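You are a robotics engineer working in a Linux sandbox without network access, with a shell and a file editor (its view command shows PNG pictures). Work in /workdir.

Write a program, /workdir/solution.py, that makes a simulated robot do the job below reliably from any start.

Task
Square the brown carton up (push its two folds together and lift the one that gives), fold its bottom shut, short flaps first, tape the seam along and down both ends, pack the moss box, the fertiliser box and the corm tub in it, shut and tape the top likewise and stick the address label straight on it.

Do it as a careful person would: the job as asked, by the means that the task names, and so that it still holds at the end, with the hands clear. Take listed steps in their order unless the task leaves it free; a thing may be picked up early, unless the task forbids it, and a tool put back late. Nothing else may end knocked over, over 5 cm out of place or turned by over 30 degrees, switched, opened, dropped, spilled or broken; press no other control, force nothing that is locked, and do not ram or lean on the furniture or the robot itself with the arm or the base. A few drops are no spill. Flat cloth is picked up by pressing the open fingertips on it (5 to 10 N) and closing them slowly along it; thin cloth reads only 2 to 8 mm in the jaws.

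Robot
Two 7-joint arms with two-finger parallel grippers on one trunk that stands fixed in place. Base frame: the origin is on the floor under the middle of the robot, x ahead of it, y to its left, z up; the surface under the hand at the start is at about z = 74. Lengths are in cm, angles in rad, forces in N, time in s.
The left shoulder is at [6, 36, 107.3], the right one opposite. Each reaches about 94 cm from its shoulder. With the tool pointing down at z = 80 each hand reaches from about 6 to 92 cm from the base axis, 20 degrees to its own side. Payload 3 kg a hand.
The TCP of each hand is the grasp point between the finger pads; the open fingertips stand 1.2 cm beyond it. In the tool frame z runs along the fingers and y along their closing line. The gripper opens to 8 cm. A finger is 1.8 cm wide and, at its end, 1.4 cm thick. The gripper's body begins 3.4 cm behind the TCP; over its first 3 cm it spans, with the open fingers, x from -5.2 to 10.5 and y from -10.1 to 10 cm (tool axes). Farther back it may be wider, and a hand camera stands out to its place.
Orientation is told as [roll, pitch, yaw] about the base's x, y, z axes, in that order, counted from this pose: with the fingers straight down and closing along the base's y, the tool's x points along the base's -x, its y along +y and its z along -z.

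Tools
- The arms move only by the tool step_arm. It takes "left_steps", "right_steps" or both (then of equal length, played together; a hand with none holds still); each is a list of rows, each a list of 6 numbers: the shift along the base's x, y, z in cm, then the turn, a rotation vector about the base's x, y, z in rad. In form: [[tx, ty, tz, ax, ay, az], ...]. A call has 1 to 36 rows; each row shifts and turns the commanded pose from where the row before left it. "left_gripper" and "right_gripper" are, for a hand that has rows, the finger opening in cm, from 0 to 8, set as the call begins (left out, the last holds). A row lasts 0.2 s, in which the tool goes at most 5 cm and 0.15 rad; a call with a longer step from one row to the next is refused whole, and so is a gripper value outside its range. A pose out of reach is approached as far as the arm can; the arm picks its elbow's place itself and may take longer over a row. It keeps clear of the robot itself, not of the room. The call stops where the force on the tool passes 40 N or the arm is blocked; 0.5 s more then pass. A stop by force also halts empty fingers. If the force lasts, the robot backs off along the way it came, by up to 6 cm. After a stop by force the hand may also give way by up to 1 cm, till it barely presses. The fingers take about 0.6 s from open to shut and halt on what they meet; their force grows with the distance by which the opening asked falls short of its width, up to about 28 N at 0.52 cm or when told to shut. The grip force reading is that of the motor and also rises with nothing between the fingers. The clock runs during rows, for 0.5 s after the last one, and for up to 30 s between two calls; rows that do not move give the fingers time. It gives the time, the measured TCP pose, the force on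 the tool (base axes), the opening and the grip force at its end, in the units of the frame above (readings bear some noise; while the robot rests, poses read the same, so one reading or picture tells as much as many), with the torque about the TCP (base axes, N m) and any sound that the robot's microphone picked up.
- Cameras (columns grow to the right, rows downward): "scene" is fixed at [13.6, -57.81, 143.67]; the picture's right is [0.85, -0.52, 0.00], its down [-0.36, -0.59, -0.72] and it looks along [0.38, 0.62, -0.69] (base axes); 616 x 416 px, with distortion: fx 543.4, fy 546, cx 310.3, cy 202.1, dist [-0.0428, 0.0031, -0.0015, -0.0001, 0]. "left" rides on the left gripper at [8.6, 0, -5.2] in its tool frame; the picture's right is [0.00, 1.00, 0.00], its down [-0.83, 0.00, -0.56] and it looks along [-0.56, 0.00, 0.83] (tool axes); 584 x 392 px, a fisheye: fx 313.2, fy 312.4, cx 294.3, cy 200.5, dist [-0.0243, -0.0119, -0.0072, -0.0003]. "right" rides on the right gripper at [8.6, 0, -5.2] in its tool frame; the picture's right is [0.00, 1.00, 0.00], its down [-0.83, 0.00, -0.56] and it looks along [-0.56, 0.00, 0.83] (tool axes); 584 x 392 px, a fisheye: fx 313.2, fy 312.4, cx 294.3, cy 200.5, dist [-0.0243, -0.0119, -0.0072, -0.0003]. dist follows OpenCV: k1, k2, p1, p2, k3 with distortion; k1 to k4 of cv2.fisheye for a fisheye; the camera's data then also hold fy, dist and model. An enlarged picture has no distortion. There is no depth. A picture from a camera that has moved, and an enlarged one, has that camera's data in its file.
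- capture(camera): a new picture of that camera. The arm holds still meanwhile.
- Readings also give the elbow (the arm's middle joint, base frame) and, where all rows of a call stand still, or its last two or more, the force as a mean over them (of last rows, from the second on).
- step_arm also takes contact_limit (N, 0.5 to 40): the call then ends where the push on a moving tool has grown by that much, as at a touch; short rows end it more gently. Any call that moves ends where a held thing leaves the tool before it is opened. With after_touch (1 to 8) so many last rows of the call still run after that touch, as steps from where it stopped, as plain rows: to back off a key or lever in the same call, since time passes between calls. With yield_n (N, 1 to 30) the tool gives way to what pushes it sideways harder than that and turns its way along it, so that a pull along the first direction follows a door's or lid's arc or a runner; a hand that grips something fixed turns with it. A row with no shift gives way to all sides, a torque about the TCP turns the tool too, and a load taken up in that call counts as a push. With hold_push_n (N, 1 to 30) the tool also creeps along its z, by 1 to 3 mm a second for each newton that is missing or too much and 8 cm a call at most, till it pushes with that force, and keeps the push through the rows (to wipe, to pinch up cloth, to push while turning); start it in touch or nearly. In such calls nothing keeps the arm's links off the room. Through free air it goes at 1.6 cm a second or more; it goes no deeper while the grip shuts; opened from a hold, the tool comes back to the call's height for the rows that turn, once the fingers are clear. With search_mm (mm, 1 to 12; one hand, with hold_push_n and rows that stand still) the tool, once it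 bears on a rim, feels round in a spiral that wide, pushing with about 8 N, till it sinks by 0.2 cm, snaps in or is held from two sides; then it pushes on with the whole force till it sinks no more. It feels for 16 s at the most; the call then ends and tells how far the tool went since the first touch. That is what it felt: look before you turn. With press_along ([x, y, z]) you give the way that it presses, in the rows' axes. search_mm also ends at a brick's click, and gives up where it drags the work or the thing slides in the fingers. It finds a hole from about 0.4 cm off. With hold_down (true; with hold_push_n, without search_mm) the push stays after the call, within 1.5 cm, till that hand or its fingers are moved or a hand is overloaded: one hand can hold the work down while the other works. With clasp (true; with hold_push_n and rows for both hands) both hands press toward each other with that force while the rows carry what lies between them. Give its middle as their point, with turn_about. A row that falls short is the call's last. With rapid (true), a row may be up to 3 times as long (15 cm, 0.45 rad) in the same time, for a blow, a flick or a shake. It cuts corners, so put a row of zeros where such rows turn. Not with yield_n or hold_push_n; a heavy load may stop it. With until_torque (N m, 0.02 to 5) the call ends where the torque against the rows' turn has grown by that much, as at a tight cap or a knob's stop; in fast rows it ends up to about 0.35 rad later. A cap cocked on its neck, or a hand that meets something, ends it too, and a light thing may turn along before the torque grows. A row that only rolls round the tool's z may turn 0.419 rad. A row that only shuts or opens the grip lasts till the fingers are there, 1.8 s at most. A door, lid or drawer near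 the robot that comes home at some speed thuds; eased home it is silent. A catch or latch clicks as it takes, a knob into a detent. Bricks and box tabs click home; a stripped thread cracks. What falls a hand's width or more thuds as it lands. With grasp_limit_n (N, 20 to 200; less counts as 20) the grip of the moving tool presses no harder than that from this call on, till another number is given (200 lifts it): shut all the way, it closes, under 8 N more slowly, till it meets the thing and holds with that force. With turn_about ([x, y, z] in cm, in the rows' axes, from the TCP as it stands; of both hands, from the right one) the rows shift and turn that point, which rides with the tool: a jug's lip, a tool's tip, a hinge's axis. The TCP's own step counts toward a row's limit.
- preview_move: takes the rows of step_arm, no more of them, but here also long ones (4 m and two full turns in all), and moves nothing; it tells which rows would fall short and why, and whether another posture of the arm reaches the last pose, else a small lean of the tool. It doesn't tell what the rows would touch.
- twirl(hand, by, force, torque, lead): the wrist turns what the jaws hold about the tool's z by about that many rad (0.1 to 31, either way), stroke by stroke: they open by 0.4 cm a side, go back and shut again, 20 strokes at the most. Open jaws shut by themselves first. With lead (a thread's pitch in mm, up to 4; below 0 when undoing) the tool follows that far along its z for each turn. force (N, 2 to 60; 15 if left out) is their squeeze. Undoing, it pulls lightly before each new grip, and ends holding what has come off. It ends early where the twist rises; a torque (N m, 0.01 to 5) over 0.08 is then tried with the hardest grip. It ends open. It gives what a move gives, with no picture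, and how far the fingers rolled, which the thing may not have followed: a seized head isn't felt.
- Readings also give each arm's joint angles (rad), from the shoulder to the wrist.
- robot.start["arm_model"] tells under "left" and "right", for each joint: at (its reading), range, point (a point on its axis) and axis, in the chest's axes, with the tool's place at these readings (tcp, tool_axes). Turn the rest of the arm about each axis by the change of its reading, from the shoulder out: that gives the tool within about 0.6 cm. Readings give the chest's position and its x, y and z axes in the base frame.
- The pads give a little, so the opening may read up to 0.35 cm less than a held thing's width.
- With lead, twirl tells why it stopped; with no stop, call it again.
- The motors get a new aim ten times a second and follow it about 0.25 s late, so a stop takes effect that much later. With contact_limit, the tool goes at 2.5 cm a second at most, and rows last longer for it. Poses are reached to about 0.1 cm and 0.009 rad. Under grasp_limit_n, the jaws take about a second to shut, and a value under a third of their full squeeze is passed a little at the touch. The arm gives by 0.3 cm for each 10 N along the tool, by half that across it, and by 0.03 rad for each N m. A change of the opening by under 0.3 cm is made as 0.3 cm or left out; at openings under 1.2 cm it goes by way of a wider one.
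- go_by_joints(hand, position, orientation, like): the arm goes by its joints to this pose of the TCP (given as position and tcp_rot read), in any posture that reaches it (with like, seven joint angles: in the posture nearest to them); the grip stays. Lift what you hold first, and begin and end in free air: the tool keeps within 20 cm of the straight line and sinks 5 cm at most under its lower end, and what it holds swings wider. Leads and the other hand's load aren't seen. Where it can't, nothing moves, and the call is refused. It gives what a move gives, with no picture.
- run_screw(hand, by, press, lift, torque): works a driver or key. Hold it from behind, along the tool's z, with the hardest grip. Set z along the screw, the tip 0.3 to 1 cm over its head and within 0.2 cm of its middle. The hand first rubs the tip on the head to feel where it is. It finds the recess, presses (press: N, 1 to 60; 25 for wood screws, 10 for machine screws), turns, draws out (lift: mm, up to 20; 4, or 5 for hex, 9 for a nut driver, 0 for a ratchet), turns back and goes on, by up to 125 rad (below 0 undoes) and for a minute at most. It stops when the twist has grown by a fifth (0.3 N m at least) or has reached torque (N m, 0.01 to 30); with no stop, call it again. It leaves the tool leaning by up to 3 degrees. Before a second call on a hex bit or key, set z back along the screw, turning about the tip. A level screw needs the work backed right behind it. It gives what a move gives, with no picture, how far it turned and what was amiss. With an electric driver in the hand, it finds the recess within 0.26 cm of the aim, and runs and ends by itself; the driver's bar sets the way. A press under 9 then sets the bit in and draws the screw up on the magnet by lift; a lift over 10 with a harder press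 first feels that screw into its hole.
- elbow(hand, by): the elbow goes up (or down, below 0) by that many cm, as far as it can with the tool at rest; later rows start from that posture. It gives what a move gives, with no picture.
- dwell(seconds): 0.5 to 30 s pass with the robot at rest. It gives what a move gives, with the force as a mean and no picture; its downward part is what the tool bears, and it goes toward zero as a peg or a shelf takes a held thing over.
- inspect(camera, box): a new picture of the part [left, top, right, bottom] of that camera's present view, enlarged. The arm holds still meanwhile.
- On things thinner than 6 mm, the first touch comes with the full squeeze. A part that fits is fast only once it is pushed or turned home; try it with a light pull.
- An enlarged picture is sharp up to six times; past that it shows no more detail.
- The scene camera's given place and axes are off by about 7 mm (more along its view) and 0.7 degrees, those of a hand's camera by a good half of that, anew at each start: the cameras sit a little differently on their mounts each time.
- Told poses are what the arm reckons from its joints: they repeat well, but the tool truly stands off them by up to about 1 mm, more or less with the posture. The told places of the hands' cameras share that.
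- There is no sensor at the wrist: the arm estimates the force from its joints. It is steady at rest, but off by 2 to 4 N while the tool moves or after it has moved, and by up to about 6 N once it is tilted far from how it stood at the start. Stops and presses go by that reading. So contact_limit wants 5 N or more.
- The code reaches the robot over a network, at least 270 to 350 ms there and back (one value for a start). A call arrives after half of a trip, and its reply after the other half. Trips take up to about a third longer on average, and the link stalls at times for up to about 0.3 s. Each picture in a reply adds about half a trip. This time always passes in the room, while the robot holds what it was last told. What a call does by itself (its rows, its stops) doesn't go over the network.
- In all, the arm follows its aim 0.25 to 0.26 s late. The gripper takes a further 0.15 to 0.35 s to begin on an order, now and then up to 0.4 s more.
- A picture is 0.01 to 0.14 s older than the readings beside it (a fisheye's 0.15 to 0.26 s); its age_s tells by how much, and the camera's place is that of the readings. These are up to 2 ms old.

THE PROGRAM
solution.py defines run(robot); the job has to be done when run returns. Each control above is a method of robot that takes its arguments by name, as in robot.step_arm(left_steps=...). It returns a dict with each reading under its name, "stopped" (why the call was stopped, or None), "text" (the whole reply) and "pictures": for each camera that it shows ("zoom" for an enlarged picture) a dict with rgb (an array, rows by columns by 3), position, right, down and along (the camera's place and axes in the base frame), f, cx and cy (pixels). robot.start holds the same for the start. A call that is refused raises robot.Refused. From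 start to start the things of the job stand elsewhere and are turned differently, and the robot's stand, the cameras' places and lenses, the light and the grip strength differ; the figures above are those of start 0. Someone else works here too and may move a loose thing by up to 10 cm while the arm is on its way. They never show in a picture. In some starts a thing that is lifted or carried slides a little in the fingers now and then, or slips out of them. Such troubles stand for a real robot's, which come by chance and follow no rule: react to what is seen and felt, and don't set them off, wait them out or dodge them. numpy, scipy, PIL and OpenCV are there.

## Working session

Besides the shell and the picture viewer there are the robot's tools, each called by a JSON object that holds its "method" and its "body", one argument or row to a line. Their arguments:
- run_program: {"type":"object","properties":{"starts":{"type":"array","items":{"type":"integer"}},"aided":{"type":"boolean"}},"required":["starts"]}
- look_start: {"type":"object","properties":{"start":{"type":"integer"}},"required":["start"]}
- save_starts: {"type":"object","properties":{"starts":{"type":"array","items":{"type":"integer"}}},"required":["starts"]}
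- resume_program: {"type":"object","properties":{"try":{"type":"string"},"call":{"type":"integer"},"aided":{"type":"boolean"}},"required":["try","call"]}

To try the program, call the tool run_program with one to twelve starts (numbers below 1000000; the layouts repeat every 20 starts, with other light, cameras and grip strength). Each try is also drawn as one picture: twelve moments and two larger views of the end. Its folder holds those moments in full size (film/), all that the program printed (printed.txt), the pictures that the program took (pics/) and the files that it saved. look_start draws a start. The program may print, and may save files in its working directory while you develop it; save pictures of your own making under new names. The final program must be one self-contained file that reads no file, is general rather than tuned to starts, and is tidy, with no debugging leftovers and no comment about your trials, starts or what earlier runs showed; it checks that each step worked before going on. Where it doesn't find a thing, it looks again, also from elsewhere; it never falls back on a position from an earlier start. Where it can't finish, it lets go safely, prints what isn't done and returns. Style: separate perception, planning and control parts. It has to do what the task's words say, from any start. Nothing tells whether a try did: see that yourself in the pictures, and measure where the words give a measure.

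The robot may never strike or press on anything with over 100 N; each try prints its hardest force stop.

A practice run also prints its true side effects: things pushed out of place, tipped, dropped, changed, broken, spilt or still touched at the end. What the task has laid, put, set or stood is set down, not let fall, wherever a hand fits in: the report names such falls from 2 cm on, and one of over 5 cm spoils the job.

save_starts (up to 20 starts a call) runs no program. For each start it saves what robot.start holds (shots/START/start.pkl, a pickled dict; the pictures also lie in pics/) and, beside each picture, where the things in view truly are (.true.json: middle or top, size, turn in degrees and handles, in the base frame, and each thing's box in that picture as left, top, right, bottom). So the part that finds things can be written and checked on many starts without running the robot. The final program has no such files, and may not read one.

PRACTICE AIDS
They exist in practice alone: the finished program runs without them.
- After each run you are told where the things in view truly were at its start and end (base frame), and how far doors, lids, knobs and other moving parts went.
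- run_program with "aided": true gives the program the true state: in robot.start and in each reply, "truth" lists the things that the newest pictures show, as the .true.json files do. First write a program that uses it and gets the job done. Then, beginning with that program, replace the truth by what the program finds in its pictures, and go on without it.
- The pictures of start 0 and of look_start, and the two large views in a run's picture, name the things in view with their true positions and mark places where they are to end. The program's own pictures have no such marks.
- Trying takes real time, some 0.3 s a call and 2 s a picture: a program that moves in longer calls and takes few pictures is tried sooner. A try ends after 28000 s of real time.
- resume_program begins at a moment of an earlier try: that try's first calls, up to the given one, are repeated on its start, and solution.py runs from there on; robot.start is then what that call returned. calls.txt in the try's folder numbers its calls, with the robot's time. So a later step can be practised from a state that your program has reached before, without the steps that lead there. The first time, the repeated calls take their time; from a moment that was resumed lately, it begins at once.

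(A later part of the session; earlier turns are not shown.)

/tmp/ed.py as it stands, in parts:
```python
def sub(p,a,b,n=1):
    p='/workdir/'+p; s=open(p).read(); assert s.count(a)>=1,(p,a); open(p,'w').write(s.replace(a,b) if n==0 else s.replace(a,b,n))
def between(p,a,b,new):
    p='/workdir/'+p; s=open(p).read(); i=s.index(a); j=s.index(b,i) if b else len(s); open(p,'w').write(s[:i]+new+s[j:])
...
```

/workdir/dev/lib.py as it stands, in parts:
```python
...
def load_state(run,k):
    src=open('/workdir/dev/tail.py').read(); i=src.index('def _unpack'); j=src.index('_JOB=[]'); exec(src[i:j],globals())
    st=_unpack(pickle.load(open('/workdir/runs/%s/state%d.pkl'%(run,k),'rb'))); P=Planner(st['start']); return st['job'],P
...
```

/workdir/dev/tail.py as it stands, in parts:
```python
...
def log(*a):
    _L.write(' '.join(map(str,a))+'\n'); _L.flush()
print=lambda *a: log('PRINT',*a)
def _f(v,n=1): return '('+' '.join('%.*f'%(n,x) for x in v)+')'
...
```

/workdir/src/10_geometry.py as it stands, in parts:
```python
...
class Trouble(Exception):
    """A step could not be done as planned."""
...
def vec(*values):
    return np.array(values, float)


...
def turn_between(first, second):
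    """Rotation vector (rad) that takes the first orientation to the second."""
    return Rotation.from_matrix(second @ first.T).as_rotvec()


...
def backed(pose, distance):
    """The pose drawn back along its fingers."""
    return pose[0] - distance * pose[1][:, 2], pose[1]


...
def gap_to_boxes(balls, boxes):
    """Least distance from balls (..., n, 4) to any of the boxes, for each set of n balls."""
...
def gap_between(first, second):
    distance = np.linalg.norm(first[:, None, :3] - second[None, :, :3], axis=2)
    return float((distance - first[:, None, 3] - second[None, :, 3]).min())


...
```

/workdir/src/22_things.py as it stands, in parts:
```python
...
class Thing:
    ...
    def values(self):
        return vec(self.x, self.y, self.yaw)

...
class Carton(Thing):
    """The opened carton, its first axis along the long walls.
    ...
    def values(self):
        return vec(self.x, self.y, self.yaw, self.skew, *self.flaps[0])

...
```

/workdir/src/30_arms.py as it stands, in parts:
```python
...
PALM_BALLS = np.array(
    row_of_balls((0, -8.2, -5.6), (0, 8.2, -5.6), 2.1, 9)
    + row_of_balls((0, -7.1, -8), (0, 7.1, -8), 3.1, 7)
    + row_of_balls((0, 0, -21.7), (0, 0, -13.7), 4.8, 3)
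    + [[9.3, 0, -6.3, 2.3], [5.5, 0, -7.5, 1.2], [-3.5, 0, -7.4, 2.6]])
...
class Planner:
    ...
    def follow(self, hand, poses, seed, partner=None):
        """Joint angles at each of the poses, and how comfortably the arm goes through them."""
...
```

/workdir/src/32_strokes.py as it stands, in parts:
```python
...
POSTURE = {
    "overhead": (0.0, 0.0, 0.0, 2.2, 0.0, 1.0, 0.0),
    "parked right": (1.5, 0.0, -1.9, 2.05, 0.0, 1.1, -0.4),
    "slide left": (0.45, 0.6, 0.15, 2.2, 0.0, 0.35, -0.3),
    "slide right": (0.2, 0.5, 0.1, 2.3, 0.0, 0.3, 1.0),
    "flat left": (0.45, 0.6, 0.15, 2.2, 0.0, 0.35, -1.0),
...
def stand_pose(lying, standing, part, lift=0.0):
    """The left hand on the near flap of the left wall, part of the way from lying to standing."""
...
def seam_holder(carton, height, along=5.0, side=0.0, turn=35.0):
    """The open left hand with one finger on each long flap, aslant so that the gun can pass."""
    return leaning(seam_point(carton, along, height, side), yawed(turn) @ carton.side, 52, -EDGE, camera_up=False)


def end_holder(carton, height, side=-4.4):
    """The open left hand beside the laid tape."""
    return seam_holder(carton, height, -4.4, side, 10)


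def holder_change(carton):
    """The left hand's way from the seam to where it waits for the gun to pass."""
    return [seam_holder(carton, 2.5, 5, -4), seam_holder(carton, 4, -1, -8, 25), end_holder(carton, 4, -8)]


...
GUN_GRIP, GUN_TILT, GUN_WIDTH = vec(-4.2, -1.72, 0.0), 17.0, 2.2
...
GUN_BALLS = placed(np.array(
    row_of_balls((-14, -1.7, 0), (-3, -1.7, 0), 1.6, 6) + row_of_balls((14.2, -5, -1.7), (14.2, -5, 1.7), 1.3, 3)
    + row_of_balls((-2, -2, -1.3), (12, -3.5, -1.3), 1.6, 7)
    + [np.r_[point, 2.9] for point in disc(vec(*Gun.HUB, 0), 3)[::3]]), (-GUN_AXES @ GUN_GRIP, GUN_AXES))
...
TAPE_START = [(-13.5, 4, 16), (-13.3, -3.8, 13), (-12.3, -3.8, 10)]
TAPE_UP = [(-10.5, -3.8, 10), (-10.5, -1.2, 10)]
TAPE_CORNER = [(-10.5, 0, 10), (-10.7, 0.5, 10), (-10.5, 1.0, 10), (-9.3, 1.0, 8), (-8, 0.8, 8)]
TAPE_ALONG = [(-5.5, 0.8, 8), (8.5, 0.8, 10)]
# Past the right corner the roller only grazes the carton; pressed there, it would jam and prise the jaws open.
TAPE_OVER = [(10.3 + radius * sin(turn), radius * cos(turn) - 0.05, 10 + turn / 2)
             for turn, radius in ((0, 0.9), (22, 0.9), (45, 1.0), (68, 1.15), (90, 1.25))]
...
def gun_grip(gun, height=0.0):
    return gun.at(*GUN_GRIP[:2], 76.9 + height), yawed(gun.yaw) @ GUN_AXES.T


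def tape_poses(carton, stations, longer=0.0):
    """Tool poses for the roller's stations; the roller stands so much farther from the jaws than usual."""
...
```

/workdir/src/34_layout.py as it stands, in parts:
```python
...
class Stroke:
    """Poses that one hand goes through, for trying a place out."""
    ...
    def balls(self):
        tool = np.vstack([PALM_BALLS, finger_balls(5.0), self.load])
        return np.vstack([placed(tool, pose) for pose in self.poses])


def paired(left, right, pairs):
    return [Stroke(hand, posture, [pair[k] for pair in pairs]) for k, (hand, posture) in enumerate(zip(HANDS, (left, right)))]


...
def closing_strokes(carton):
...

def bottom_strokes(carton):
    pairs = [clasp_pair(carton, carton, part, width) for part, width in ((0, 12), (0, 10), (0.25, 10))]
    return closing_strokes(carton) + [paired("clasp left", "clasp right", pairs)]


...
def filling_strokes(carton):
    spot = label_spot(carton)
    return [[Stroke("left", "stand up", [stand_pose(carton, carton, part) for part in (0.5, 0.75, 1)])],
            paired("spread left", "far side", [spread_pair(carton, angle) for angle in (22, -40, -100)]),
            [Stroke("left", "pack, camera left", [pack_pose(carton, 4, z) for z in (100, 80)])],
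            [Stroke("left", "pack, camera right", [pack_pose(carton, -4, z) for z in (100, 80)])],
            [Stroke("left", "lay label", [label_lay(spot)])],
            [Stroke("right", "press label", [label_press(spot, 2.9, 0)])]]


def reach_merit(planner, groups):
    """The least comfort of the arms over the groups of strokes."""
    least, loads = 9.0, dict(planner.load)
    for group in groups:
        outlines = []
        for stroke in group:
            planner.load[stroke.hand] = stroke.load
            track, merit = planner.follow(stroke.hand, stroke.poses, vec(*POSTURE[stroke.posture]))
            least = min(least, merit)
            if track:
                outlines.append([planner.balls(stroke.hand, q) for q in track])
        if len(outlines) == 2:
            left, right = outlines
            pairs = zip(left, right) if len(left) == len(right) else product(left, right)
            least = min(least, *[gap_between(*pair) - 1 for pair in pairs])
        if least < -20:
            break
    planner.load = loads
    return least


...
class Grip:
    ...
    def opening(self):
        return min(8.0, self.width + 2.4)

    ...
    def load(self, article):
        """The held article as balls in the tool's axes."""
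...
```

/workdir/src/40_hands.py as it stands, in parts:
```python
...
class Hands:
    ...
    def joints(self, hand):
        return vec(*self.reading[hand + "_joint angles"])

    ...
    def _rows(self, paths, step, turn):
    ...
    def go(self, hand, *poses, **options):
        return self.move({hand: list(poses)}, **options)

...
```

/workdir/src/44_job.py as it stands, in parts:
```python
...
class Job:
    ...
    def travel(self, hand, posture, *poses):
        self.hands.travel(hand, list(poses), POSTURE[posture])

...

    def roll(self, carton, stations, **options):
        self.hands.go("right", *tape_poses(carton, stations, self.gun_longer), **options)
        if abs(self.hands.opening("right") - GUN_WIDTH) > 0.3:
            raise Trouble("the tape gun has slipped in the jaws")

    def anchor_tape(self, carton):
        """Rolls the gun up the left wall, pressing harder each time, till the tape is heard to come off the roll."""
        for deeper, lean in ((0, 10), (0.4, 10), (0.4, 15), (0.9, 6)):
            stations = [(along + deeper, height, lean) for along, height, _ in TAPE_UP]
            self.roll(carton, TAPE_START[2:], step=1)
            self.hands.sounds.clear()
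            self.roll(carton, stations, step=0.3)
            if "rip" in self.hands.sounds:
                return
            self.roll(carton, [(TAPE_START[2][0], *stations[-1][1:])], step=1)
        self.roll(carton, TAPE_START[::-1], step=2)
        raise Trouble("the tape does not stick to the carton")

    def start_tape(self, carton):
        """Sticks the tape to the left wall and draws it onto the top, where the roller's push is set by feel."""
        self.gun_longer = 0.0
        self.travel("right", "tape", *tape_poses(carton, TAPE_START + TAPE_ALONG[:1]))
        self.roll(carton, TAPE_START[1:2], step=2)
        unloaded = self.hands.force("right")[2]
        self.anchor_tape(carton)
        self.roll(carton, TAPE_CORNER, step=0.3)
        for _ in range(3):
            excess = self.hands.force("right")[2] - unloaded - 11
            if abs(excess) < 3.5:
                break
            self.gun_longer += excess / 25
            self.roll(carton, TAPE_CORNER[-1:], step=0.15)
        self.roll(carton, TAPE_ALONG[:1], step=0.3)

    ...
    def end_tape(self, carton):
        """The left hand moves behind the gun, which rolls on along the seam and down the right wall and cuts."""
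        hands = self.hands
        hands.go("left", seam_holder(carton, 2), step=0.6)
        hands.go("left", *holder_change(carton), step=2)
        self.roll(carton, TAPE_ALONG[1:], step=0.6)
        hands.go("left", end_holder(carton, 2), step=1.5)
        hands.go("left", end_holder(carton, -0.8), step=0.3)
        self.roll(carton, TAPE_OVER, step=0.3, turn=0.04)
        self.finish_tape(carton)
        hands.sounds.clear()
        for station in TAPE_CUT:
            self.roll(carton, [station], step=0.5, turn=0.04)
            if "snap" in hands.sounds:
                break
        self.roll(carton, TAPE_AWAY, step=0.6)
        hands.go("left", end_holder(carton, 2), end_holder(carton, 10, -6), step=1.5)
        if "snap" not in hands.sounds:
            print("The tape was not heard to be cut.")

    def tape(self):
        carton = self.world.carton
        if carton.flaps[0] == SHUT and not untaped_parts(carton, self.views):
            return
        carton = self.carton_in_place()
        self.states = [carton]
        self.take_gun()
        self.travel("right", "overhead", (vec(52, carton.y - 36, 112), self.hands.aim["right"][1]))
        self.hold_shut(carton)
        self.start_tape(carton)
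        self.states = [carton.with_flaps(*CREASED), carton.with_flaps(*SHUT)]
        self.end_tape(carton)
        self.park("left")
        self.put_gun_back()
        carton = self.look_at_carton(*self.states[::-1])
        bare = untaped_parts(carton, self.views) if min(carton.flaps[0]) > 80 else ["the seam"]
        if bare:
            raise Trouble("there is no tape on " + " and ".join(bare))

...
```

```bash
cd /workdir && cat dev/ed.py && cat dev/tail.py && cat src/30_arms.py
```

```text
def sub(p,a,b,n=1):
    p='/workdir/'+p; s=open(p).read(); assert s.count(a)>=1,(p,a); open(p,'w').write(s.replace(a,b) if n==0 else s.replace(a,b,n))
def between(p,a,b,new):
    p='/workdir/'+p; s=open(p).read(); i=s.index(a); j=s.index(b,i) if b else len(s); open(p,'w').write(s[:i]+new+s[j:])
G,C,T,A,S,L,H,J=['src/%s.py'%n for n in '10_geometry 20_cameras 22_things 30_arms 32_strokes 34_layout 40_hands 44_job'.split()]


# ---------------- DEV TAIL ----------------
import os, pickle, sys, traceback, base64, time as _time
_L=open('log.txt','w')
def log(*a):
    _L.write(' '.join(map(str,a))+'\n'); _L.flush()
print=lambda *a: log('PRINT',*a)
def _f(v,n=1): return '('+' '.join('%.*f'%(n,x) for x in v)+')'
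class _D: n=0; truth={}; shots=[]; fits=[]; last={}; stage=''
class _Proxy:
    def __init__(s,r): s._r=r; s.start=r.start; s.Refused=r.Refused
    def __getattr__(s,name):
        fn=getattr(s._r,name)
        def call(**k):
            try: rep=fn(**k)
            except s._r.Refused as e:
                log('  REFUSED',name,str(e)[:120]); raise
            _D.n+=1
            fr=sys._getframe(1); chain=[]
            while fr:
                if type(fr.f_locals.get('self')).__name__=='Job' or fr.f_code.co_name=='roll': chain.append('%s:%d'%(fr.f_code.co_name,fr.f_lineno-JOB_LINE))
                fr=fr.f_back
            heard=[l[6:].strip() for l in rep.get('text','').splitlines() if l.startswith('heard:')]
            hs=[h for h in HANDS if h+'_steps' in k or k.get('hand')==h or k.get('camera')==h]
            txt="" if name in("capture","preview_move") else ' '.join('%s%s F%s o%.2f'%(h[0].upper(),_f(rep[h+'_position']),_f(rep[h+'_ft_force'],0),rep[h+'_opening']) for h in (hs or HANDS))
            if name=='go_by_joints': txt+=' q'+_f(rep[hs[0]+'_joint angles'])
            n0=_D.n
            if name in('step_arm','dwell') and chain and any(c.split(':')[0] in PEEK for c in chain[:1+(chain[0][:4]=='roll')]):
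                T={}
                for cam in('left','right','scene'):
                    r2=s._r.capture(camera=cam); _D.n+=1; T.update({x['name']:x for x in r2.get('truth') or []})
                    cv2.imwrite('p%d%s.png'%(n0,cam[0]),r2['pictures'][cam]['rgb'][:,:,::-1])
                try: t=true_of(T,Carton(0,0,0)); txt+=' |%s y%.0f %s'%(_f(t[0][:2]),t[1],t[2])
                except Exception: pass
                for nm in PEEK_THINGS:
                    if nm in T: txt+=' |%s%s y%.0f t%s'%(nm[:4],_f(T[nm]['centre']),T[nm]['yaw'],T[nm]['tilt'])
            if 'M' in PEEK and name!='capture': txt+=' M'+_f(rep[(hs or HANDS)[-1]+'_moment'],2)
            log('  #%d %s %s %s'%(n0,name[:4],'' if not chain else chain[0] if chain[0][:4]!='roll' or len(chain)<2 else chain[1],txt),*(['STOP',rep['stopped'][:70]] if rep.get('stopped') else []),*heard)
            if name=='capture':
                _D.truth=rep.get('truth') or []
                for x in _D.truth:
                    if x['name'] in GOODS or x['name'] in('green tape gun','label feeder','brown carton'):
                        c=vec(*x['centre']); o=_D.last.get(x['name'])
                        if o is not None and np.linalg.norm(c-o)>0.5 and x['name']!='brown carton': log('  MOVED',x['name'],_f(o),'->',_f(c))
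                        _D.last[x['name']]=c
            return rep
        return call
_shoot=Hands.shoot
def shoot(s,hand):
    sh=_shoot(s,hand); sh.n=_D.n; sh.truth=_D.truth
    _D.shots.append(dict(n=sh.n,hand=hand,picture=sh.picture,tool=sh.tool,opening=sh.opening,partner=sh.partner,truth=sh.truth,stage=_D.stage)); return sh
Hands.shoot=shoot
def true_of(T,thing):
    g=lambda n:T.get('brown carton '+n); C=lambda x:vec(*x['centre'])
    if isinstance(thing,(Carton,FlatCarton)):
        e=None
        for n,s in (('front top flap',1),('front bottom flap',-1),('back top flap',-1),('back bottom flap',1)):
            if g(n): e=s*unit(g(n)['axis']); break
        if e is None: return None
        yaw=math.degrees(math.atan2(e[1],e[0])); t=None
        for n in ('left wall','right wall','back wall'):
            if g(n): t=-unit(g(n)['axis'])
        if isinstance(thing,FlatCarton): m=C(T['brown carton'])+6.5*e
        elif g('left wall') and g('right wall'): m=(C(g('left wall'))+C(g('right wall')))/2
        elif 'brown carton' in T and g('back wall'): m=(C(T['brown carton'])+C(g('back wall')))/2
        else: return None
        fl=' '.join(b[0].upper()+','.join('%d'%round(g(a+' '+b+' flap')['now']) if g(a+' '+b+' flap') else '?' for a in('left','right','front','back')) for b in('top','bottom'))
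        return m,yaw,'z%.1f w%s %s'%(m[2],g('left wall') and round(g('left wall')['now']),fl),180
    name={Gun:'green tape gun',Feeder:'label feeder',Label:'address label'}.get(type(thing)) or thing.name
    if name not in T: return None
    x=T[name]; yaw=x['yaw']+(90 if x['size'][0]<x['size'][1] or isinstance(thing,Feeder) else 0)
    return C(x),yaw,'z%.1f tilt%s'%(x['centre'][2],x['tilt']),360 if isinstance(thing,Gun) else 90 if isinstance(thing,Feeder) else 180
_fit=fit_outline
def fit_outline(views,colour,guesses,*a,**k):
    r=_fit(views,colour,guesses,*a,**k)
    T={x['name']:x for v in views for x in v.shot.truth}; th=r or guesses[0]
    try: t=true_of(T,th)
    except Exception as e: t=None
    txt=''
    if t: d=vec(th.x,th.y,0)-t[0]; txt='ERR %.2f %.2f %.1f | %s'%(d@th.along,d@th.side,wrap(th.yaw-t[1],t[3]),t[2])
    log('  FIT',type(th).__name__,getattr(th,'name','')[:4],'None' if r is None else _f(th.values()),'v%d'%len(views),txt)
    _D.fits.append(dict(ns=[v.shot.n for v in views],colour=colour,guesses=[(type(g).__name__,dict(g.__dict__)) for g in guesses],a=a,k=k,stage=_D.stage))
    return r
_share=coloured_share
def coloured_share(views,colour,points):
    r=_share(views,colour,points); log('  SHARE',colour,'%.2f'%r); return r
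_unt=untaped_parts
def untaped_parts(c,views):
    prof=[]
    def D(p,q,n): return np.nanmax([-1]+[warmth(v,p,n)-warmth(v,q,n) for v in views])
    for inw in inwards(c):
        top=c.middle+4.8*Z-Carton.LONG*inw; W=lambda d,s:patch(top-d*Z+s*c.side,0.1*Z,0.5*c.side)
        prof.append('%.1f'%(0.25*sum(D(W(d,0),W(d,4.8),-inw)>0.09 for d in np.arange(0.125,8,0.25))))
    W=lambda a,s:patch(c.middle+4.8*Z+a*c.along+s*c.side,0.5*c.along,0.05*c.side)
    mid=['%.1f'%np.mean([s for s in np.arange(-5,5,0.2) if D(W(a,s),W(a,5.8),Z)>0.15] or [9]) for a in(-8,8)]
    r=_unt(c,views); log('  TAPE down',*prof,'off',*mid,r); return r
def _pack(o):
    if isinstance(o,(Thing,World,Bench,Box,Grip)): return ('@',type(o).__name__,_pack(o.__dict__))
    if isinstance(o,Stage): return ('$','SQUARING' if o is SQUARING else 'BOTTOM' if o is BOTTOM else 'TOP' if o is TOP else 'TURNING')
    if isinstance(o,dict): return {_pack(k):_pack(v) for k,v in o.items()}
    if isinstance(o,list): return [_pack(v) for v in o]
    return o
def _unpack(o):
    if isinstance(o,tuple) and len(o) and isinstance(o[0],str) and o[0]=='@':
        x=object.__new__(globals()[o[1]]); x.__dict__.update(_unpack(o[2])); return x
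    if isinstance(o,tuple) and len(o) and isinstance(o[0],str) and o[0]=='$': return globals()[o[1]]
    if isinstance(o,dict): return {_unpack(k):_unpack(v) for k,v in o.items()}
    if isinstance(o,list): return [_unpack(v) for v in o]
    return o
_JOB=[]
_steps=Job.steps
class _Stop(BaseException): pass
def steps(job):
    _JOB.append(job); out=[]; first=0
    if RESUME:
        st=_unpack(pickle.loads(base64.b64decode(RESUME))); first=st['k']; _D.n=st['n']
        job.__dict__.update(st['job']); job.held=job.lost=None; job.eyes.mounts,job.eyes.tables=st['eyes']; job.planner.__init__(st['start']); job.note()
    for k,(name,fn) in enumerate(_steps(job)):
        def step(k=k,name=name,fn=fn):
            if k>LAST: raise _Stop
            _D.stage=name; log('STEP',k,name,'call',_D.n,'t=%.0f'%job.hands.reading['t'])
            if k and not os.path.exists('state%d.pkl'%k): pickle.dump(_pack(dict(k=k,n=_D.n,start=_JOB[1],eyes=(job.eyes.mounts,job.eyes.tables),job={a:b for a,b in job.__dict__.items() if a not in('hands','planner','eyes','views','states')})),open('state%d.pkl'%k,'wb'))
            try: fn()
            except Trouble as e:
                if STRICT: log('TROUBLE',k,e); raise _Stop
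                raise
            if k==1: log('  PLACES',[_f(p.values()[:3]) for p in job.places.values()])
        if k>=first: out.append((name,step))
    _JOB.append(st['start'] if RESUME else {k:job.hands.robot.start[k] for k in('arm_model','chest position','chest axes')})
    return [('exp',lambda:exp(job))] if 'exp' in globals() else out
Job.steps=steps
_run=run
def run(robot):
    if RESUME: robot.start.update(pickle.loads(base64.b64decode(RESUME))['start'])
    try: _run(_Proxy(robot)); log('END')
    except _Stop: log('END (limit)')
    except Exception: log('CRASH',traceback.format_exc()[-700:])
    for sh in _D.shots:
        cv2.imwrite('s%d.png'%sh['n'],sh['picture']['rgb'][:,:,::-1]); sh['picture']={k:v for k,v in sh['picture'].items() if k!='rgb'}
    pickle.dump(dict(shots=_D.shots,fits=_D.fits,eyes=(_JOB[0].eyes.mounts,_JOB[0].eyes.tables)),open('data.pkl','wb'))
# ======================================================================================
# Planning: the arms
# ======================================================================================

PALM_BALLS = np.array(
    row_of_balls((0, -8.2, -5.6), (0, 8.2, -5.6), 2.1, 9)
    + row_of_balls((0, -7.1, -8), (0, 7.1, -8), 3.1, 7)
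    + row_of_balls((0, 0, -21.7), (0, 0, -13.7), 4.8, 3)
    + [[9.3, 0, -6.3, 2.3], [5.5, 0, -7.5, 1.2], [-3.5, 0, -7.4, 2.6]])
NO_LOAD = np.zeros((0, 4))
STRAIGHT_ELBOW = 0.55  # rad


def finger_balls(opening):
    return np.array([ball for side in (-1, 1) for ball in (
        [0, side * (opening / 2 + 0.7), 0.2, 1.1], [0, side * (opening / 2 + 2.0), -2.2, 1.5])])


def placed(balls, pose):
    return np.c_[pose[0] + balls[:, :3] @ pose[1].T, balls[:, 3]]


class Arm:
    """Kinematics and outline (as balls) of one arm, from the joint axes that the robot reports."""

    def __init__(self, model, chest, chest_axes):
        frame = np.array(chest_axes, float).T
        self.zero = np.array(model["at"])
        self.low, self.high = np.array(model["range"]).T
        self.points = np.array(model["point"]) @ frame.T + chest
        self.axes = np.array([unit(frame @ axis) for axis in model["axis"]])
        self.tcp = frame @ np.array(model["tcp"]) + chest
        self.tool = squared_up(frame @ np.array(model["tool_axes"]).T)
        self.cross = np.array([[[0, -z, y], [z, 0, -x], [-y, x, 0]] for x, y, z in self.axes])
        self.cross2 = self.cross @ self.cross
        shoulder, elbow, wrist, pitch = self.points[0], self.points[3], self.points[4], self.axes[5]
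        fore = self.axes[4] * np.sign(self.axes[4] @ (wrist - elbow))
        links = [
            (0, row_of_balls(shoulder - 7 * self.axes[1], shoulder + 7 * self.axes[1], 7.5, 2)),
            (1, row_of_balls(shoulder, self.points[2], 6, 5)[1:]),
            (2, row_of_balls(elbow - 5 * self.axes[3], elbow + 5 * self.axes[3], 6, 3)),
            (3, row_of_balls(wrist - 38.4 * fore, wrist - 22.4 * fore, 5.8, 4)),
            (4, row_of_balls(wrist - 20 * fore + 4 * pitch, wrist + 8.5 * pitch, 3.8, 6)),
            (4, row_of_balls(wrist, wrist + 6 * pitch, 5.3, 2)),
            (5, row_of_balls(wrist, self.tcp - 20.7 * self.tool[:, 2], 5.2, 3))]
        self.link_of_ball = np.array([link for link, balls in links for _ in balls])
        self.link_balls = np.array([ball for _, balls in links for ball in balls])
        self.pedestal = np.array(row_of_balls(shoulder - 28 * Z, shoulder, 8, 5))

    def _links(self, q):
        change = np.asarray(q) - self.zero
        turns = np.eye(3) + np.sin(change)[:, None, None] * self.cross
        turns += (1 - np.cos(change))[:, None, None] * self.cross2
        rotations, shifts = np.zeros((7, 3, 3)), np.zeros((7, 3))
        r, t = np.eye(3), np.zeros(3)
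        for i in range(7):
            pivot = r @ self.points[i] + t
            r = r @ turns[i]
            t = pivot - r @ self.points[i]
            rotations[i], shifts[i] = r, t
        return rotations, shifts

    def pose(self, q):
        r, t = self._links(q)
        return r[6] @ self.tcp + t[6], r[6] @ self.tool

    def balls(self, q, tool_balls):
        r, t = self._links(q)
        link = self.link_of_ball
        centres = np.einsum("nij,nj->ni", r[link], self.link_balls[:, :3]) + t[link]
        tool = placed(tool_balls, (r[6] @ self.tcp + t[6], r[6] @ self.tool))
        return np.vstack([np.c_[centres, self.link_balls[:, 3]], tool])

    def room(self, q):
        """How far the nearest joint is from its limit, in rad."""
        return float(np.minimum(q - self.low, self.high - q).min())

    def solve(self, pose, q, steps=40):
        """Joint angles near q for the pose, kept off the joint limits; None if there are none."""
        q = np.array(q, float)
        middle, half = (self.low + self.high) / 2, (self.high - self.low) / 2
        for step in range(steps + 1):
            r, t = self._links(q)
            tcp = r[6] @ self.tcp + t[6]
            error = np.r_[(pose[0] - tcp) / 30, turn_between(r[6] @ self.tool, pose[1])]
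            if step == steps or (step > 3 and np.linalg.norm(error) < 1e-3):
                break
            axes = np.einsum("nij,nj->ni", r, self.axes)
            levers = tcp - np.einsum("nij,nj->ni", r, self.points) - t
            jacobian = np.vstack([np.cross(axes, levers).T / 30, axes.T])
            used = (q - middle) / half
            weighted = jacobian / (1 + 20 * used ** 8)
            inverse = weighted.T @ np.linalg.inv(weighted @ jacobian.T + 1e-4 * np.eye(6))
            drift = -0.08 * used ** 5 * (step < steps - 6)
            change = inverse @ (error - jacobian @ drift) + drift
            q += change * min(1.0, 0.4 / (np.abs(change).max() + 1e-9))
            q = np.clip(q, self.low + 0.05, self.high - 0.05)
        return q if np.linalg.norm(error) < 0.005 else None


class Planner:
    """Finds postures and collision-free joint paths among boxes and the other arm."""

    def __init__(self, start):
        self.arms = {hand: Arm(start["arm_model"][hand], vec(*start["chest position"]), start["chest axes"])
                     for hand in HANDS}
        self.pedestals = np.vstack([arm.pedestal for arm in self.arms.values()])
        self.boxes = []
        self.load = {hand: NO_LOAD for hand in HANDS}
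        self.opening = {hand: 8.0 for hand in HANDS}
        self.random = np.random.default_rng(0)

    def tool_balls(self, hand):
        return np.vstack([PALM_BALLS, finger_balls(self.opening[hand]), self.load[hand]])

    def balls(self, hand, q):
        return self.arms[hand].balls(q, self.tool_balls(hand))

    def body_gap(self, balls, partner):
        """Spare distance of an arm from itself, the pedestals and the other arm."""
        gaps = [gap_between(balls[24:], balls[:9]) - 1, gap_between(balls[24:40], balls[9:17]),
                gap_between(balls[43:], balls[9:19]), gap_between(balls[12:], self.pedestals) - 2]
        if partner is not None:
            gaps.append(gap_between(balls, partner) - 2)
        return min(gaps)

    def gap(self, hand, q, partner):
        """Room round the arm; its own body is better known than the things, so less counts for more there."""
        balls = self.balls(hand, q)
        over_table = (balls[:, 2] - balls[:, 3]).min() - TABLE
        return min(self.body_gap(balls, partner) + 1.7, over_table, float(gap_to_boxes(balls[9:], self.boxes)))

    def follow(self, hand, poses, seed, partner=None):
        """Joint angles at each of the poses, and how comfortably the arm goes through them."""
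        arm, track, merit = self.arms[hand], [], 9.0
        for pose in poses:
            q = arm.solve(pose, track[-1] if track else seed)
            if q is None or (track and np.abs(q - track[-1]).max() > 1.3):
                return None, -99.0
            balls = self.balls(hand, q)
            around = float(gap_to_boxes(balls[9:24], self.boxes))
            over_table = (balls[:24, 2] - balls[:24, 3]).min() - TABLE
            unstretched = 8 * (q[3] - STRAIGHT_ELBOW)
            merit = min(merit, 12 * arm.room(q) - 1, unstretched, self.body_gap(balls, None), around - 1, over_table - 1)
            if partner is not None:
                merit = min(merit, max(gap_between(balls, partner) - 2, 0.0 if track else -99.0))
            track.append(q)
        return track, merit

    def postures(self, hand, poses, seeds, partner):
        """Postures for starting on the poses, the best first; the given seeds are preferred."""
        arm, found = self.arms[hand], []
        for rank in range(len(seeds) + 24):
            if rank < len(seeds):
                seed, bonus = seeds[rank], 1.0
            else:
                seed, bonus = seeds[0] + self.random.normal(0, 0.15 + 0.04 * rank, 7), 0.0
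            track, merit = self.follow(hand, poses, np.clip(seed, arm.low + 0.1, arm.high - 0.1), partner)
            if merit > -2:
                found.append((min(merit, 2.0) + bonus - 0.5 * np.linalg.norm(track[0] - seeds[0]), rank, track[0]))
                if merit > 2:
                    break
        return [q for _, _, q in sorted(found, key=lambda item: item[:2], reverse=True)]

    def route(self, hand, start, goal, partner, margin):
        """Corners of a joint path that keeps the margin wherever its two ends allow it."""
        arm = self.arms[hand]
        start_gap, goal_gap = self.gap(hand, start, partner), self.gap(hand, goal, partner)

        def free(a, b):
            count = int(np.abs(b - a).max() / 0.06) + 2
            for k in self.random.permutation(count):
                q = a + (b - a) * k / (count - 1)
                needed = min(margin, start_gap - 0.3 + 4 * np.abs(q - start).max(),
                             goal_gap - 0.3 + 4 * np.abs(q - goal).max())
                if self.gap(hand, q, partner) < needed:
                    return False
            return True

        if free(start, goal):
            return [start, goal]
        vias = [start + (goal - start) * self.random.uniform(0, 1)
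                + self.random.normal(0, self.random.uniform(0.1, 0.8), 7) for _ in range(400)]
        vias = [np.clip(q, arm.low + 0.2, arm.high - 0.2) for q in vias]
        raised = [arm.solve(shifted(arm.pose(q), up * Z), q) for q in (start, goal) for up in (6, 12, 20)]
        vias += [q for q in raised if q is not None]
        vias.sort(key=lambda q: np.linalg.norm(q - start) + np.linalg.norm(q - goal))
        heads, tails = [], []
        for q in vias:
            if self.gap(hand, q, partner) < margin:
                continue
            from_start, to_goal = free(start, q), free(q, goal)
            if from_start and to_goal:
                return [start, q, goal]
            if from_start:
                heads.append(q)
                for tail in tails[:5]:
                    if free(q, tail):
                        return [start, q, tail, goal]
            if to_goal:
                tails.append(q)
                for head in heads[:5]:
                    if free(head, q):
                        return [start, head, q, goal]
        return None

    def way(self, hand, start, poses, seeds, partner):
        """Joint angles to go through to the first pose, in a posture that suits the poses after it too."""
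        for goal in self.postures(hand, poses, seeds, partner)[:3]:
            clear = min(self.gap(hand, goal, partner), self.body_gap(self.balls(hand, goal), partner)) > -0.5
            for margin in (4.0, 2.0) if clear else ():
                corners = self.route(hand, start, goal, partner, margin)
                if corners:
                    return [q for a, b in zip(corners, corners[1:]) for q in self.legs(hand, a, b, partner)]
        raise NoWay("no way found for the %s arm" % hand)

    def legs(self, hand, start, goal, partner):
        """Splits a straight joint move into legs that leave the robot no cause or room for a detour of its own."""
        postures = np.linspace(start, goal, 9)
        track = np.array([self.arms[hand].pose(q)[0] for q in postures])
        swing = np.linalg.norm(track - np.linspace(track[0], track[-1], 9), axis=1).max()
        ample = min(self.body_gap(self.balls(hand, q), partner) for q in postures[1:-1]) > 4
        if swing < 12 and track[:, 2].min() > min(track[0, 2], track[-1, 2]) - 3 and (ample or np.abs(goal - start).max() < 0.4):
            return [goal]
        return self.legs(hand, start, postures[4], partner) + self.legs(hand, postures[4], goal, partner)


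def view_pose(eye, target, down):
    """Tool pose that puts the hand's camera at the eye, looking at the target."""
    tool = squared_up(axes_zy(target - eye, down) @ LENS_AXES.T)
    return eye - tool @ LENS, tool


def viewpoint(target, azimuth, elevation, distance):
    """Tool pose from which the camera looks along the azimuth and down at the target."""
    eye = target + distance * (sin(elevation) * Z - cos(elevation) * heading(azimuth))
    return view_pose(eye, target, heading(azimuth) + 0.3 * Z)


def survey_viewpoints(hand):
    """Five views of this hand's half of the bench; the last is the farthest out of the other hand's way."""
    views = [((50, 7, 116), (48, 10, 74), -30), ((42, 14, 112), (66, 4, 76), 25), ((60, 18, 114), (52, 10, 74), 70),
             ((58, 30, 112), (62, 4, 74), -70), ((36, 28, 118), (42, 24, 74), 0)]
    sign = 1 if hand == "left" else -1
    return [view_pose(vec(*eye) * [1, sign, 1] - 10 * Y, vec(*target) * [1, sign, 1] - 10 * Y, heading(sign * yaw))
            for eye, target, yaw in views]
```

```bash
cd /workdir && cp -r src bak/src_085 && grep -n -B7 -A3 "fell short" runs/085_start134/log.txt | cut -c1-170; grep -n "STEP\|PLACES" runs/085_start134/log.txt | head -12 | cut -c1-150
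```

```text
303-  #268 step start_tape:496 R(46.6 -10.0 104.7) F(5 -1 -4) o2.20
304-  #269 step anchor_tape:483 R(46.6 -10.0 104.8) F(5 0 -6) o2.20
305-  #270 step anchor_tape:485 R(46.5 -11.6 107.4) F(4 5 -9) o2.20 rip, rip
306-  #271 step start_tape:499 R(46.5 -13.7 109.7) F(4 4 6) o2.20 rip
307-  #272 step start_tape:506 R(46.5 -16.1 109.7) F(5 4 7) o2.20 rip, rip
308-  #273 step end_tape:520 L(45.9 -27.6 93.4) F(1 -0 -3) o8.01
309-  #274 step end_tape:521 L(41.4 -26.8 94.1) F(1 -1 -2) o8.01
310:PRINT Trouble while trying to tape the bottom: the left hand fell short of its aim.
311-  #275 go_b travel:28 R(58.9 -28.2 117.7) F(1 1 -7) o2.20 q(-0.0 0.1 -0.0 1.6 0.4 1.7 -0.1) snap
312-  #276 go_b travel:28 R(60.2 -44.6 106.6) F(0 1 -4) o2.20 q(0.0 -0.1 -0.3 2.3 0.9 0.8 -1.1)
313-  #277 go_b travel:28 R(52.3 -51.5 94.6) F(1 1 -4) o2.20 q(0.0 -0.0 -0.4 2.5 1.0 0.5 -1.4)
1:STEP 0 look the bench over call 0 t=0
29:STEP 1 make room call 21 t=32
69:STEP 1 make room call 53 t=124
85:  PLACES ['(48.0 -22.0 -91.0)', '(36.0 -17.5 -81.0)', '(46.5 -25.0 -96.0)', '(36.0 -17.5 -76.0)']
86:STEP 2 square the carton call 67 t=164
163:STEP 3 stand it bottom up call 137 t=304
188:STEP 4 fold the bottom's short flaps call 160 t=353
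211:STEP 5 fold the bottom's long flaps call 181 t=407
280:STEP 6 tape the bottom call 247 t=550
339:STEP 6 tape the bottom call 301 t=666
426:STEP 7 lay the carton down call 381 t=865
473:STEP 8 stand it upright call 425 t=961
```

```bash
cd /workdir && cat > /tmp/e1.py <<'E'
def exp(job):
    h=job.hands; c=job.world.carton
    log('carton',_f(c.values()[:3]), 'qL',_f(h.joints('left'),2),'qR',_f(h.joints('right'),2), h.reading['left_elbow'], h.reading['right_elbow'])
    def pv(name,path):
        rows=h._rows({'left':path},2,0.13)
        r=h.robot.preview_move(left_steps=rows['left'])
        log(name,len(rows['left']),r['text'][:500])
    pv('orig',holder_change(c))
    pv('alt1',[seam_holder(c,3,5,-2,20),seam_holder(c,4,2,-6,10),end_holder(c,4,-8)])
    pv('alt2',[seam_holder(c,3,4,-4,30),seam_holder(c,4,-1,-7,15),end_holder(c,4,-7)])
    raise _Stop
E
EXP=/tmp/e1.py ./build 99 085_start134 6; sed -n '272,275p' runs/085_start134/calls.txt | cut -c1-200
```

```text
smoke ok
call 247
272 603.6 s step_arm
273 605.4 s step_arm
274 607.9 s step_arm
275 609.9 s go_by_joints
```

{"method": "resume_program", "body": {
  "try": "085_start134",
  "call": 273
}}

```text
start 134: the program ran to its end; ended at 607 s after 3 calls; force stops 0; side effects: cp gun is still touched; picture: runs/086_start134/film.png
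truly, at the start (base frame, cm): brown carton middle [37.9, -23.9, 74.2], turned -55.0 degrees; moss box middle [31.7, 4.7, 76.0], turned -91.0 degrees; brown carton inside top [34.6, -26.2, 80.8], turned -55.0 degrees; fertiliser box middle [43.8, 6.3, 75.5], turned 71.0 degrees; corm tub middle [32.1, -3.0, 76.6], turned -58.0 degrees; address label middle [51.1, -1.9, 81.5], turned -90.0 degrees; label feeder middle [55.1, -1.9, 77.7], turned -90.0 degrees; green tape gun middle [43.7, -53.6, 76.9], turned 14.0 degrees; brown carton back bottom flap middle [38.8, -39.1, 75.0], turned to 0.0 degrees (shut 90.0, open 0.0); brown carton back wall middle [45.3, -34.6, 75.0], turned to 178.0 degrees (shut 90.0, open 0.0); brown carton back top flap middle [51.8, -30.1, 75.0], turned to 0.0 degrees (shut 90.0, open 0.0); brown carton left top flap middle [42.0, -16.8, 74.8], turned to 0.0 degrees (shut 90.0, open 0.0); brown carton front top flap middle [44.4, -19.4, 74.2], turned to 0.0 degrees (shut 90.0, open 0.0); brown carton front bottom flap middle [31.4, -28.4, 74.2], turned to 0.0 degrees (shut 90.0, open 0.0); carton leaflet middle [75.7, -26.8, 87.3], turned -100.0 degrees; brown carton left bottom flap middle [29.7, -25.3, 74.8], turned to 0.0 degrees (shut 90.0, open 0.0)
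truly, at the end (base frame, cm): brown carton middle [39.3, -22.6, 85.1], turned -91.0 degrees; moss box middle [65.8, 8.6, 76.0], turned -90.0 degrees; brown carton inside top [45.9, -22.6, 89.1], turned -91.0 degrees; fertiliser box middle [43.8, 6.3, 75.5], turned 71.0 degrees; corm tub middle [36.8, 8.1, 76.6], turned -54.0 degrees; address label middle [51.1, -1.9, 81.5], turned -90.0 degrees; brown carton right bottom flap middle [45.9, -29.6, 89.3], turned to 90.0 degrees (shut 90.0, open 0.0); brown carton back bottom flap middle [49.3, -22.8, 89.7], turned to 90.4 degrees (shut 90.0, open 0.0); green tape gun middle [46.7, -13.8, 105.7], turned 86.0 degrees; brown carton front bottom flap middle [42.5, -22.6, 89.6], turned to 90.4 degrees (shut 90.0, open 0.0); brown carton back wall middle [52.6, -22.9, 85.1], turned to 90.6 degrees (shut 90.0, open 0.0); brown carton left bottom flap middle [46.0, -15.8, 89.3], turned to 90.0 degrees (shut 90.0, open 0.0); brown carton left wall middle [46.1, -12.5, 85.1], turned to 89.4 degrees (shut 90.0, open 0.0); brown carton front top flap middle [39.8, -22.6, 77.2], turned to 9.4 degrees (shut 90.0, open 0.0); brown carton back top flap middle [52.7, -22.9, 77.3], turned to -0.8 degrees (shut 90.0, open 0.0); brown carton left top flap middle [46.1, -12.5, 77.6], turned to 0.0 degrees (shut 90.0, open 0.0)
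truly, parts that move: brown carton back bottom flap turns from 90 (shut) to 0 (open) degrees: 0 at the start, -0.1 to 90.4 on the way, 90.4 at the end; brown carton back wall turns from 90 (shut) to 0 (open) degrees: 178 at the start, 45.2 to 178 on the way, 90.6 at the end; brown carton back top flap turns from 90 (shut) to 0 (open) degrees: 0 at the start, -1 to 3.1 on the way, -0.8 at the end; brown carton left top flap turns from 90 (shut) to 0 (open) degrees: 0 at the start, 0 to 0 on the way, 0 at the end; brown carton front top flap turns from 90 (shut) to 0 (open) degrees: 0 at the start, 0 to 15.2 on the way, 9.4 at the end; brown carton front bottom flap turns from 90 (shut) to 0 (open) degrees: 0 at the start, -0.3 to 90.4 on the way, 90.4 at the end; brown carton left bottom flap turns from 90 (shut) to 0 (open) degrees: 0 at the start, -4.5 to 134.1 on the way, 90 at the end; brown carton left wall turns from 90 (shut) to 0 (open) degrees: 2 at the start, 2 to 134.8 on the way, 89.4 at the end
```

```bash
cd /workdir && cat runs/086_start134/log.txt | cut -c1-700
```

```text
carton (46.3 -22.4 -91.0) qL (1.70 1.19 -0.93 1.07 -0.05 1.29 1.76) qR (-0.07 0.49 0.40 1.56 0.37 2.30 0.39) [8.58, 4.32, 114.5] [27.7, -34.31, 131.7]
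  #248 prev attempt:658 
orig 10 left hand would fall short: row 4, 5, 6, 7 (row 4: the arm would meet the other arm; short by 0.6 cm and 0.017 rad; another posture of the arm reaches the last pose)
  #249 prev attempt:658 
alt1 10 every row is in reach
  #250 prev attempt:658 
alt2 9 every row is in reach
END (limit)
```

```bash
cd /workdir && cat > /tmp/t1.py <<'E'
exec(open('/workdir/dev/lib.py').read())
job,P=load_state('085_start134',6)
P.boxes=[]
def interp(path,n=4):
    out=[]
    for a,b in zip(path,path[1:]):
        for k in range(n):
            f=k/n; out.append((a[0]+f*(b[0]-a[0]), Rotation.from_rotvec(f*turn_between(a[1],b[1])).as_matrix()@a[1]))
    return out+[path[-1]]
alts={'orig':lambda c:holder_change(c),
'alt1':lambda c:[seam_holder(c,3,5,-2,20),seam_holder(c,4,2,-6,10),end_holder(c,4,-8)],
'alt2':lambda c:[seam_holder(c,3,4,-4,30),seam_holder(c,4,-1,-7,15),end_holder(c,4,-7)],
'alt3':lambda c:[seam_holder(c,2.5,5,-3,25),seam_holder(c,4,0,-7,10),end_holder(c,4,-8)],
'alt4':lambda c:[seam_holder(c,2.5,4,-2.5,25),seam_holder(c,4,1,-5.5,10),end_holder(c,4,-7)],
}
for x,y,yaw in ((46.3,-22.4,-91),(48,-22,-91),(51,-18,-91),(46,-26,-96),(54,-26,-101),(45,-16,-81),(44,-20,-81)):
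    c=Carton(x,y,yaw,'on flaps')
    P.load['right']=GUN_BALLS; P.opening['right']=2.2
    tr,m=P.follow('right',tape_poses(c,TAPE_START+[(-5.5,0.8,-2)]),vec(*POSTURE['tape']))
    if not tr: print('no tape'); continue
    R=P.balls('right',tr[-1]); s='%s '%((x,y,yaw),)
    for nm,f in alts.items():
        tl,m=P.follow('left',interp([seam_holder(c,2)]+f(c)),vec(*POSTURE['hold shut']))
        if not tl: s+=nm+' none '; continue
        B=[P.balls('left',q) for q in tl]
        s+='%s arm %.1f tool %.1f | '%(nm,min(gap_between(b,R[:24]) for b in B),min(gap_between(b,R[24:]) for b in B))
    print(s)
E
python3 /tmp/t1.py
```

```text
(46.3, -22.4, -91) orig arm 2.5 tool 5.0 | alt1 arm 3.8 tool 4.3 | alt2 arm 3.5 tool 4.2 | alt3 arm 3.6 tool 4.5 | alt4 arm 3.7 tool 3.4 | 
(48, -22, -91) orig arm 3.2 tool 5.0 | alt1 arm 4.4 tool 4.3 | alt2 arm 3.9 tool 4.2 | alt3 arm 4.1 tool 4.5 | alt4 arm 4.3 tool 3.4 | 
(51, -18, -91) orig arm 3.6 tool 5.0 | alt1 arm 4.3 tool 4.3 | alt2 arm 4.3 tool 4.2 | alt3 arm 4.3 tool 4.5 | alt4 arm 4.3 tool 3.4 | 
(46, -26, -96) orig arm 1.3 tool 5.0 | alt1 arm 3.2 tool 4.3 | alt2 arm 2.7 tool 4.2 | alt3 arm 3.0 tool 4.5 | alt4 arm 3.2 tool 3.4 | 
(54, -26, -101) orig arm 2.7 tool 5.0 | alt1 arm 3.6 tool 4.3 | alt2 arm 3.4 tool 4.2 | alt3 arm 3.6 tool 4.5 | alt4 arm 3.6 tool 3.4 | 
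(45, -16, -81) orig arm 3.7 tool 5.0 | alt1 arm 4.8 tool 4.3 | alt2 arm 4.6 tool 4.2 | alt3 arm 4.6 tool 4.5 | alt4 arm 4.7 tool 3.4 | 
(44, -20, -81) orig arm 0.4 tool 5.0 | alt1 arm 2.5 tool 4.3 | alt2 arm 2.2 tool 4.2 | alt3 arm 2.4 tool 4.5 | alt4 arm 3.3 tool 3.4 | 
```

```bash
cd /workdir && cat > /tmp/p.py <<'E'
exec(open('/workdir/dev/ed.py').read())
sub(S,'return [seam_holder(carton, 2.5, 5, -4), seam_holder(carton, 4, -1, -8, 25), end_holder(carton, 4, -8)]',
 'return [seam_holder(carton, 3, 5, -2, 20), seam_holder(carton, 4, 2, -6, 10), end_holder(carton, 4, -8)]')
sub(S,'''TAPE_CORNER = [(-10.5, 0, 10), (-10.7, 0.5, 10), (-10.5, 1.0, 10), (-9.3, 1.0, 8), (-8, 0.8, 8)]
TAPE_ALONG = [(-5.5, 0.8, 8), (8.5, 0.8, 10)]''','''TAPE_CORNER = [(-10.5, 0, 10), (-10.7, 0.5, 10), (-10.5, 1.0, 9), (-9.3, 1.0, 6), (-8, 0.8, 2)]
TAPE_ALONG = [(-5.5, 0.8, -2), (2, 0.8, -4), (8.5, 0.8, 4)]''')
sub(L,'''    return closing_strokes(carton) + [paired("clasp left", "clasp right", pairs)]''',
'''    return closing_strokes(carton) + [paired("clasp left", "clasp right", pairs), [standing_stroke(carton, (1,))]]''')
sub(L,'''def bottom_strokes(carton):''','''def standing_stroke(carton, parts):
    poses = [stand_pose(carton, carton, part) for part in parts]
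    return Stroke("left", "stand up", poses + [backed(poses[-1], 4)])


def bottom_strokes(carton):''')
sub(L,'''[[Stroke("left", "stand up", [stand_pose(carton, carton, part) for part in (0.5, 0.75, 1)])],''','''[[standing_stroke(carton, (0.5, 0.75, 1))],''')
sub(L,'''                outlines.append([planner.balls(stroke.hand, q) for q in track])''','''                outlines.append([with_wider_links(planner.balls(stroke.hand, q)) for q in track])''')
sub(L,'''def reach_merit(planner, groups):''','''def with_wider_links(balls):
    """The robot keeps each arm's links somewhat farther from the other arm than their outline asks for."""
    balls[:LINK_BALLS, 3] += 1.2
    return balls


def reach_merit(planner, groups):''')
sub(A,'''STRAIGHT_ELBOW = 0.55  # rad''','''LINK_BALLS = 24  # so many of an arm's balls outline its links; the rest outline the tool and its load
STRAIGHT_ELBOW = 0.55  # rad''')
sub(J,'''        self.travel("right", "overhead", (vec(52, carton.y - 36, 112), self.hands.aim["right"][1]))''',
'''        self.travel("right", "overhead", gun_grip(self.gun_home, 30))''')
between(J,'    def roll(self','    def anchor_tape','''    def roll(self, carton, stations, **options):
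        """Moves the gun through the stations. The tape's pull may prise the jaws open a little, but no more."""
        self.hands.go("right", *tape_poses(carton, stations, self.gun_longer), **options)
        if not -0.3 < self.hands.opening("right") - GUN_WIDTH < 0.8:
            raise Trouble("the tape gun has slipped in the jaws")

''')
sub(J,'''        self.roll(carton, TAPE_OVER, step=0.3, turn=0.04)
''','''        self.roll(carton, TAPE_OVER, step=0.3, turn=0.04)
        if "snap" in hands.sounds:
            raise Trouble("the tape has parted too early")
''')
E
python3 /tmp/p.py; grep -n "24" src/30_arms.py; python3 - <<'E'
exec(open('/workdir/dev/lib.py').read())
job,P=load_state('085_start134',6)
print(len(P.arms['left'].link_balls))
E
```

```text
11:LINK_BALLS = 24  # so many of an arm's balls outline its links; the rest outline the tool and its load
122:        gaps = [gap_between(balls[24:], balls[:9]) - 1, gap_between(balls[24:40], balls[9:17]),
142:            around = float(gap_to_boxes(balls[9:24], self.boxes))
143:            over_table = (balls[:24, 2] - balls[:24, 3]).min() - TABLE
154:        for rank in range(len(seeds) + 24):
244:             ((58, 30, 112), (62, 4, 74), -70), ((36, 28, 118), (42, 24, 74), 0)]
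24
```

```bash
cd /workdir && cat > /tmp/p.py <<'E'
exec(open('/workdir/dev/ed.py').read())
sub(J,'''        self.roll(carton, TAPE_OVER, step=0.3, turn=0.04)
        if "snap" in hands.sounds:
            raise Trouble("the tape has parted too early")
''','''        self.draw_tape(carton, TAPE_OVER, step=0.3, turn=0.04)
''')
sub(J,'''    def anchor_tape(self''','''    def draw_tape(self, carton, stations, **options):
        self.roll(carton, stations, **options)
        if "snap" in self.hands.sounds:
            raise Trouble("the tape has parted too early")

    def anchor_tape(self''')
sub(J,'self.roll(carton, TAPE_CORNER, step=0.3)','self.draw_tape(carton, TAPE_CORNER, step=0.3)')
sub(J,'self.roll(carton, TAPE_ALONG[:1], step=0.3)','self.draw_tape(carton, TAPE_ALONG[:1], step=0.3)')
sub(J,'self.roll(carton, TAPE_ALONG[1:], step=0.6)','self.draw_tape(carton, TAPE_ALONG[1:], step=0.6)')
sub(A,'''        gaps = [gap_between(balls[24:], balls[:9]) - 1, gap_between(balls[24:40], balls[9:17]),
                gap_between(balls[43:], balls[9:19]), gap_between(balls[12:], self.pedestals) - 2]''',
'''        gaps = [gap_between(balls[TOOL], balls[UPPER_ARM]) - 1, gap_between(balls[PALM], balls[FOREARM]),
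                gap_between(balls[FINGERS_AND_LOAD], balls[LONG_FOREARM]), gap_between(balls[PAST_ELBOW], self.pedestals) - 2]''')
E
python3 /tmp/p.py; python3 - <<'E'
exec(open('/workdir/dev/lib.py').read())
job,P=load_state('085_start134',6)
print(P.arms['left'].link_of_ball, len(PALM_BALLS))
E
```

```text
[0 0 1 1 1 1 2 2 2 3 3 3 3 4 4 4 4 4 4 4 4 5 5 5] 22
```

```bash
cd /workdir && cat > /tmp/p.py <<'E'
exec(open('/workdir/dev/ed.py').read())
between(A,'        gaps = [gap_between(balls[TOOL]','        if partner is not None:\n            gaps.append',
'''        gaps = [gap_between(balls[PALM:], balls[:FOREARM]) - 1, gap_between(balls[PALM:FLANGE], balls[FOREARM:WRIST]),
                gap_between(balls[CAMERA:], balls[FOREARM:WRIST + 2]), gap_between(balls[FOREARM + 3:], self.pedestals) - 2]
''')
sub(A,"LINK_BALLS = 24  # so many of an arm's balls outline its links; the rest outline the tool and its load\n",
"FOREARM, WRIST, PALM, FLANGE, CAMERA = 9, 17, 24, 40, 43  # where these parts begin in an arm's list of balls\n")
sub(A,'gap_to_boxes(balls[9:], self.boxes)','gap_to_boxes(balls[FOREARM:], self.boxes)')
sub(A,'balls[9:24]','balls[FOREARM:PALM]')
sub(A,'(balls[:24, 2] - balls[:24, 3])','(balls[:PALM, 2] - balls[:PALM, 3])')
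sub(L,'balls[:LINK_BALLS, 3]','balls[:PALM, 3]')
E
python3 /tmp/p.py; grep -nw "PALM\|CAMERA\|WRIST" src/1* src/2* | head; PEEK="M" ./build 6 085_start133 6
```

```text
smoke ok
call 176
```

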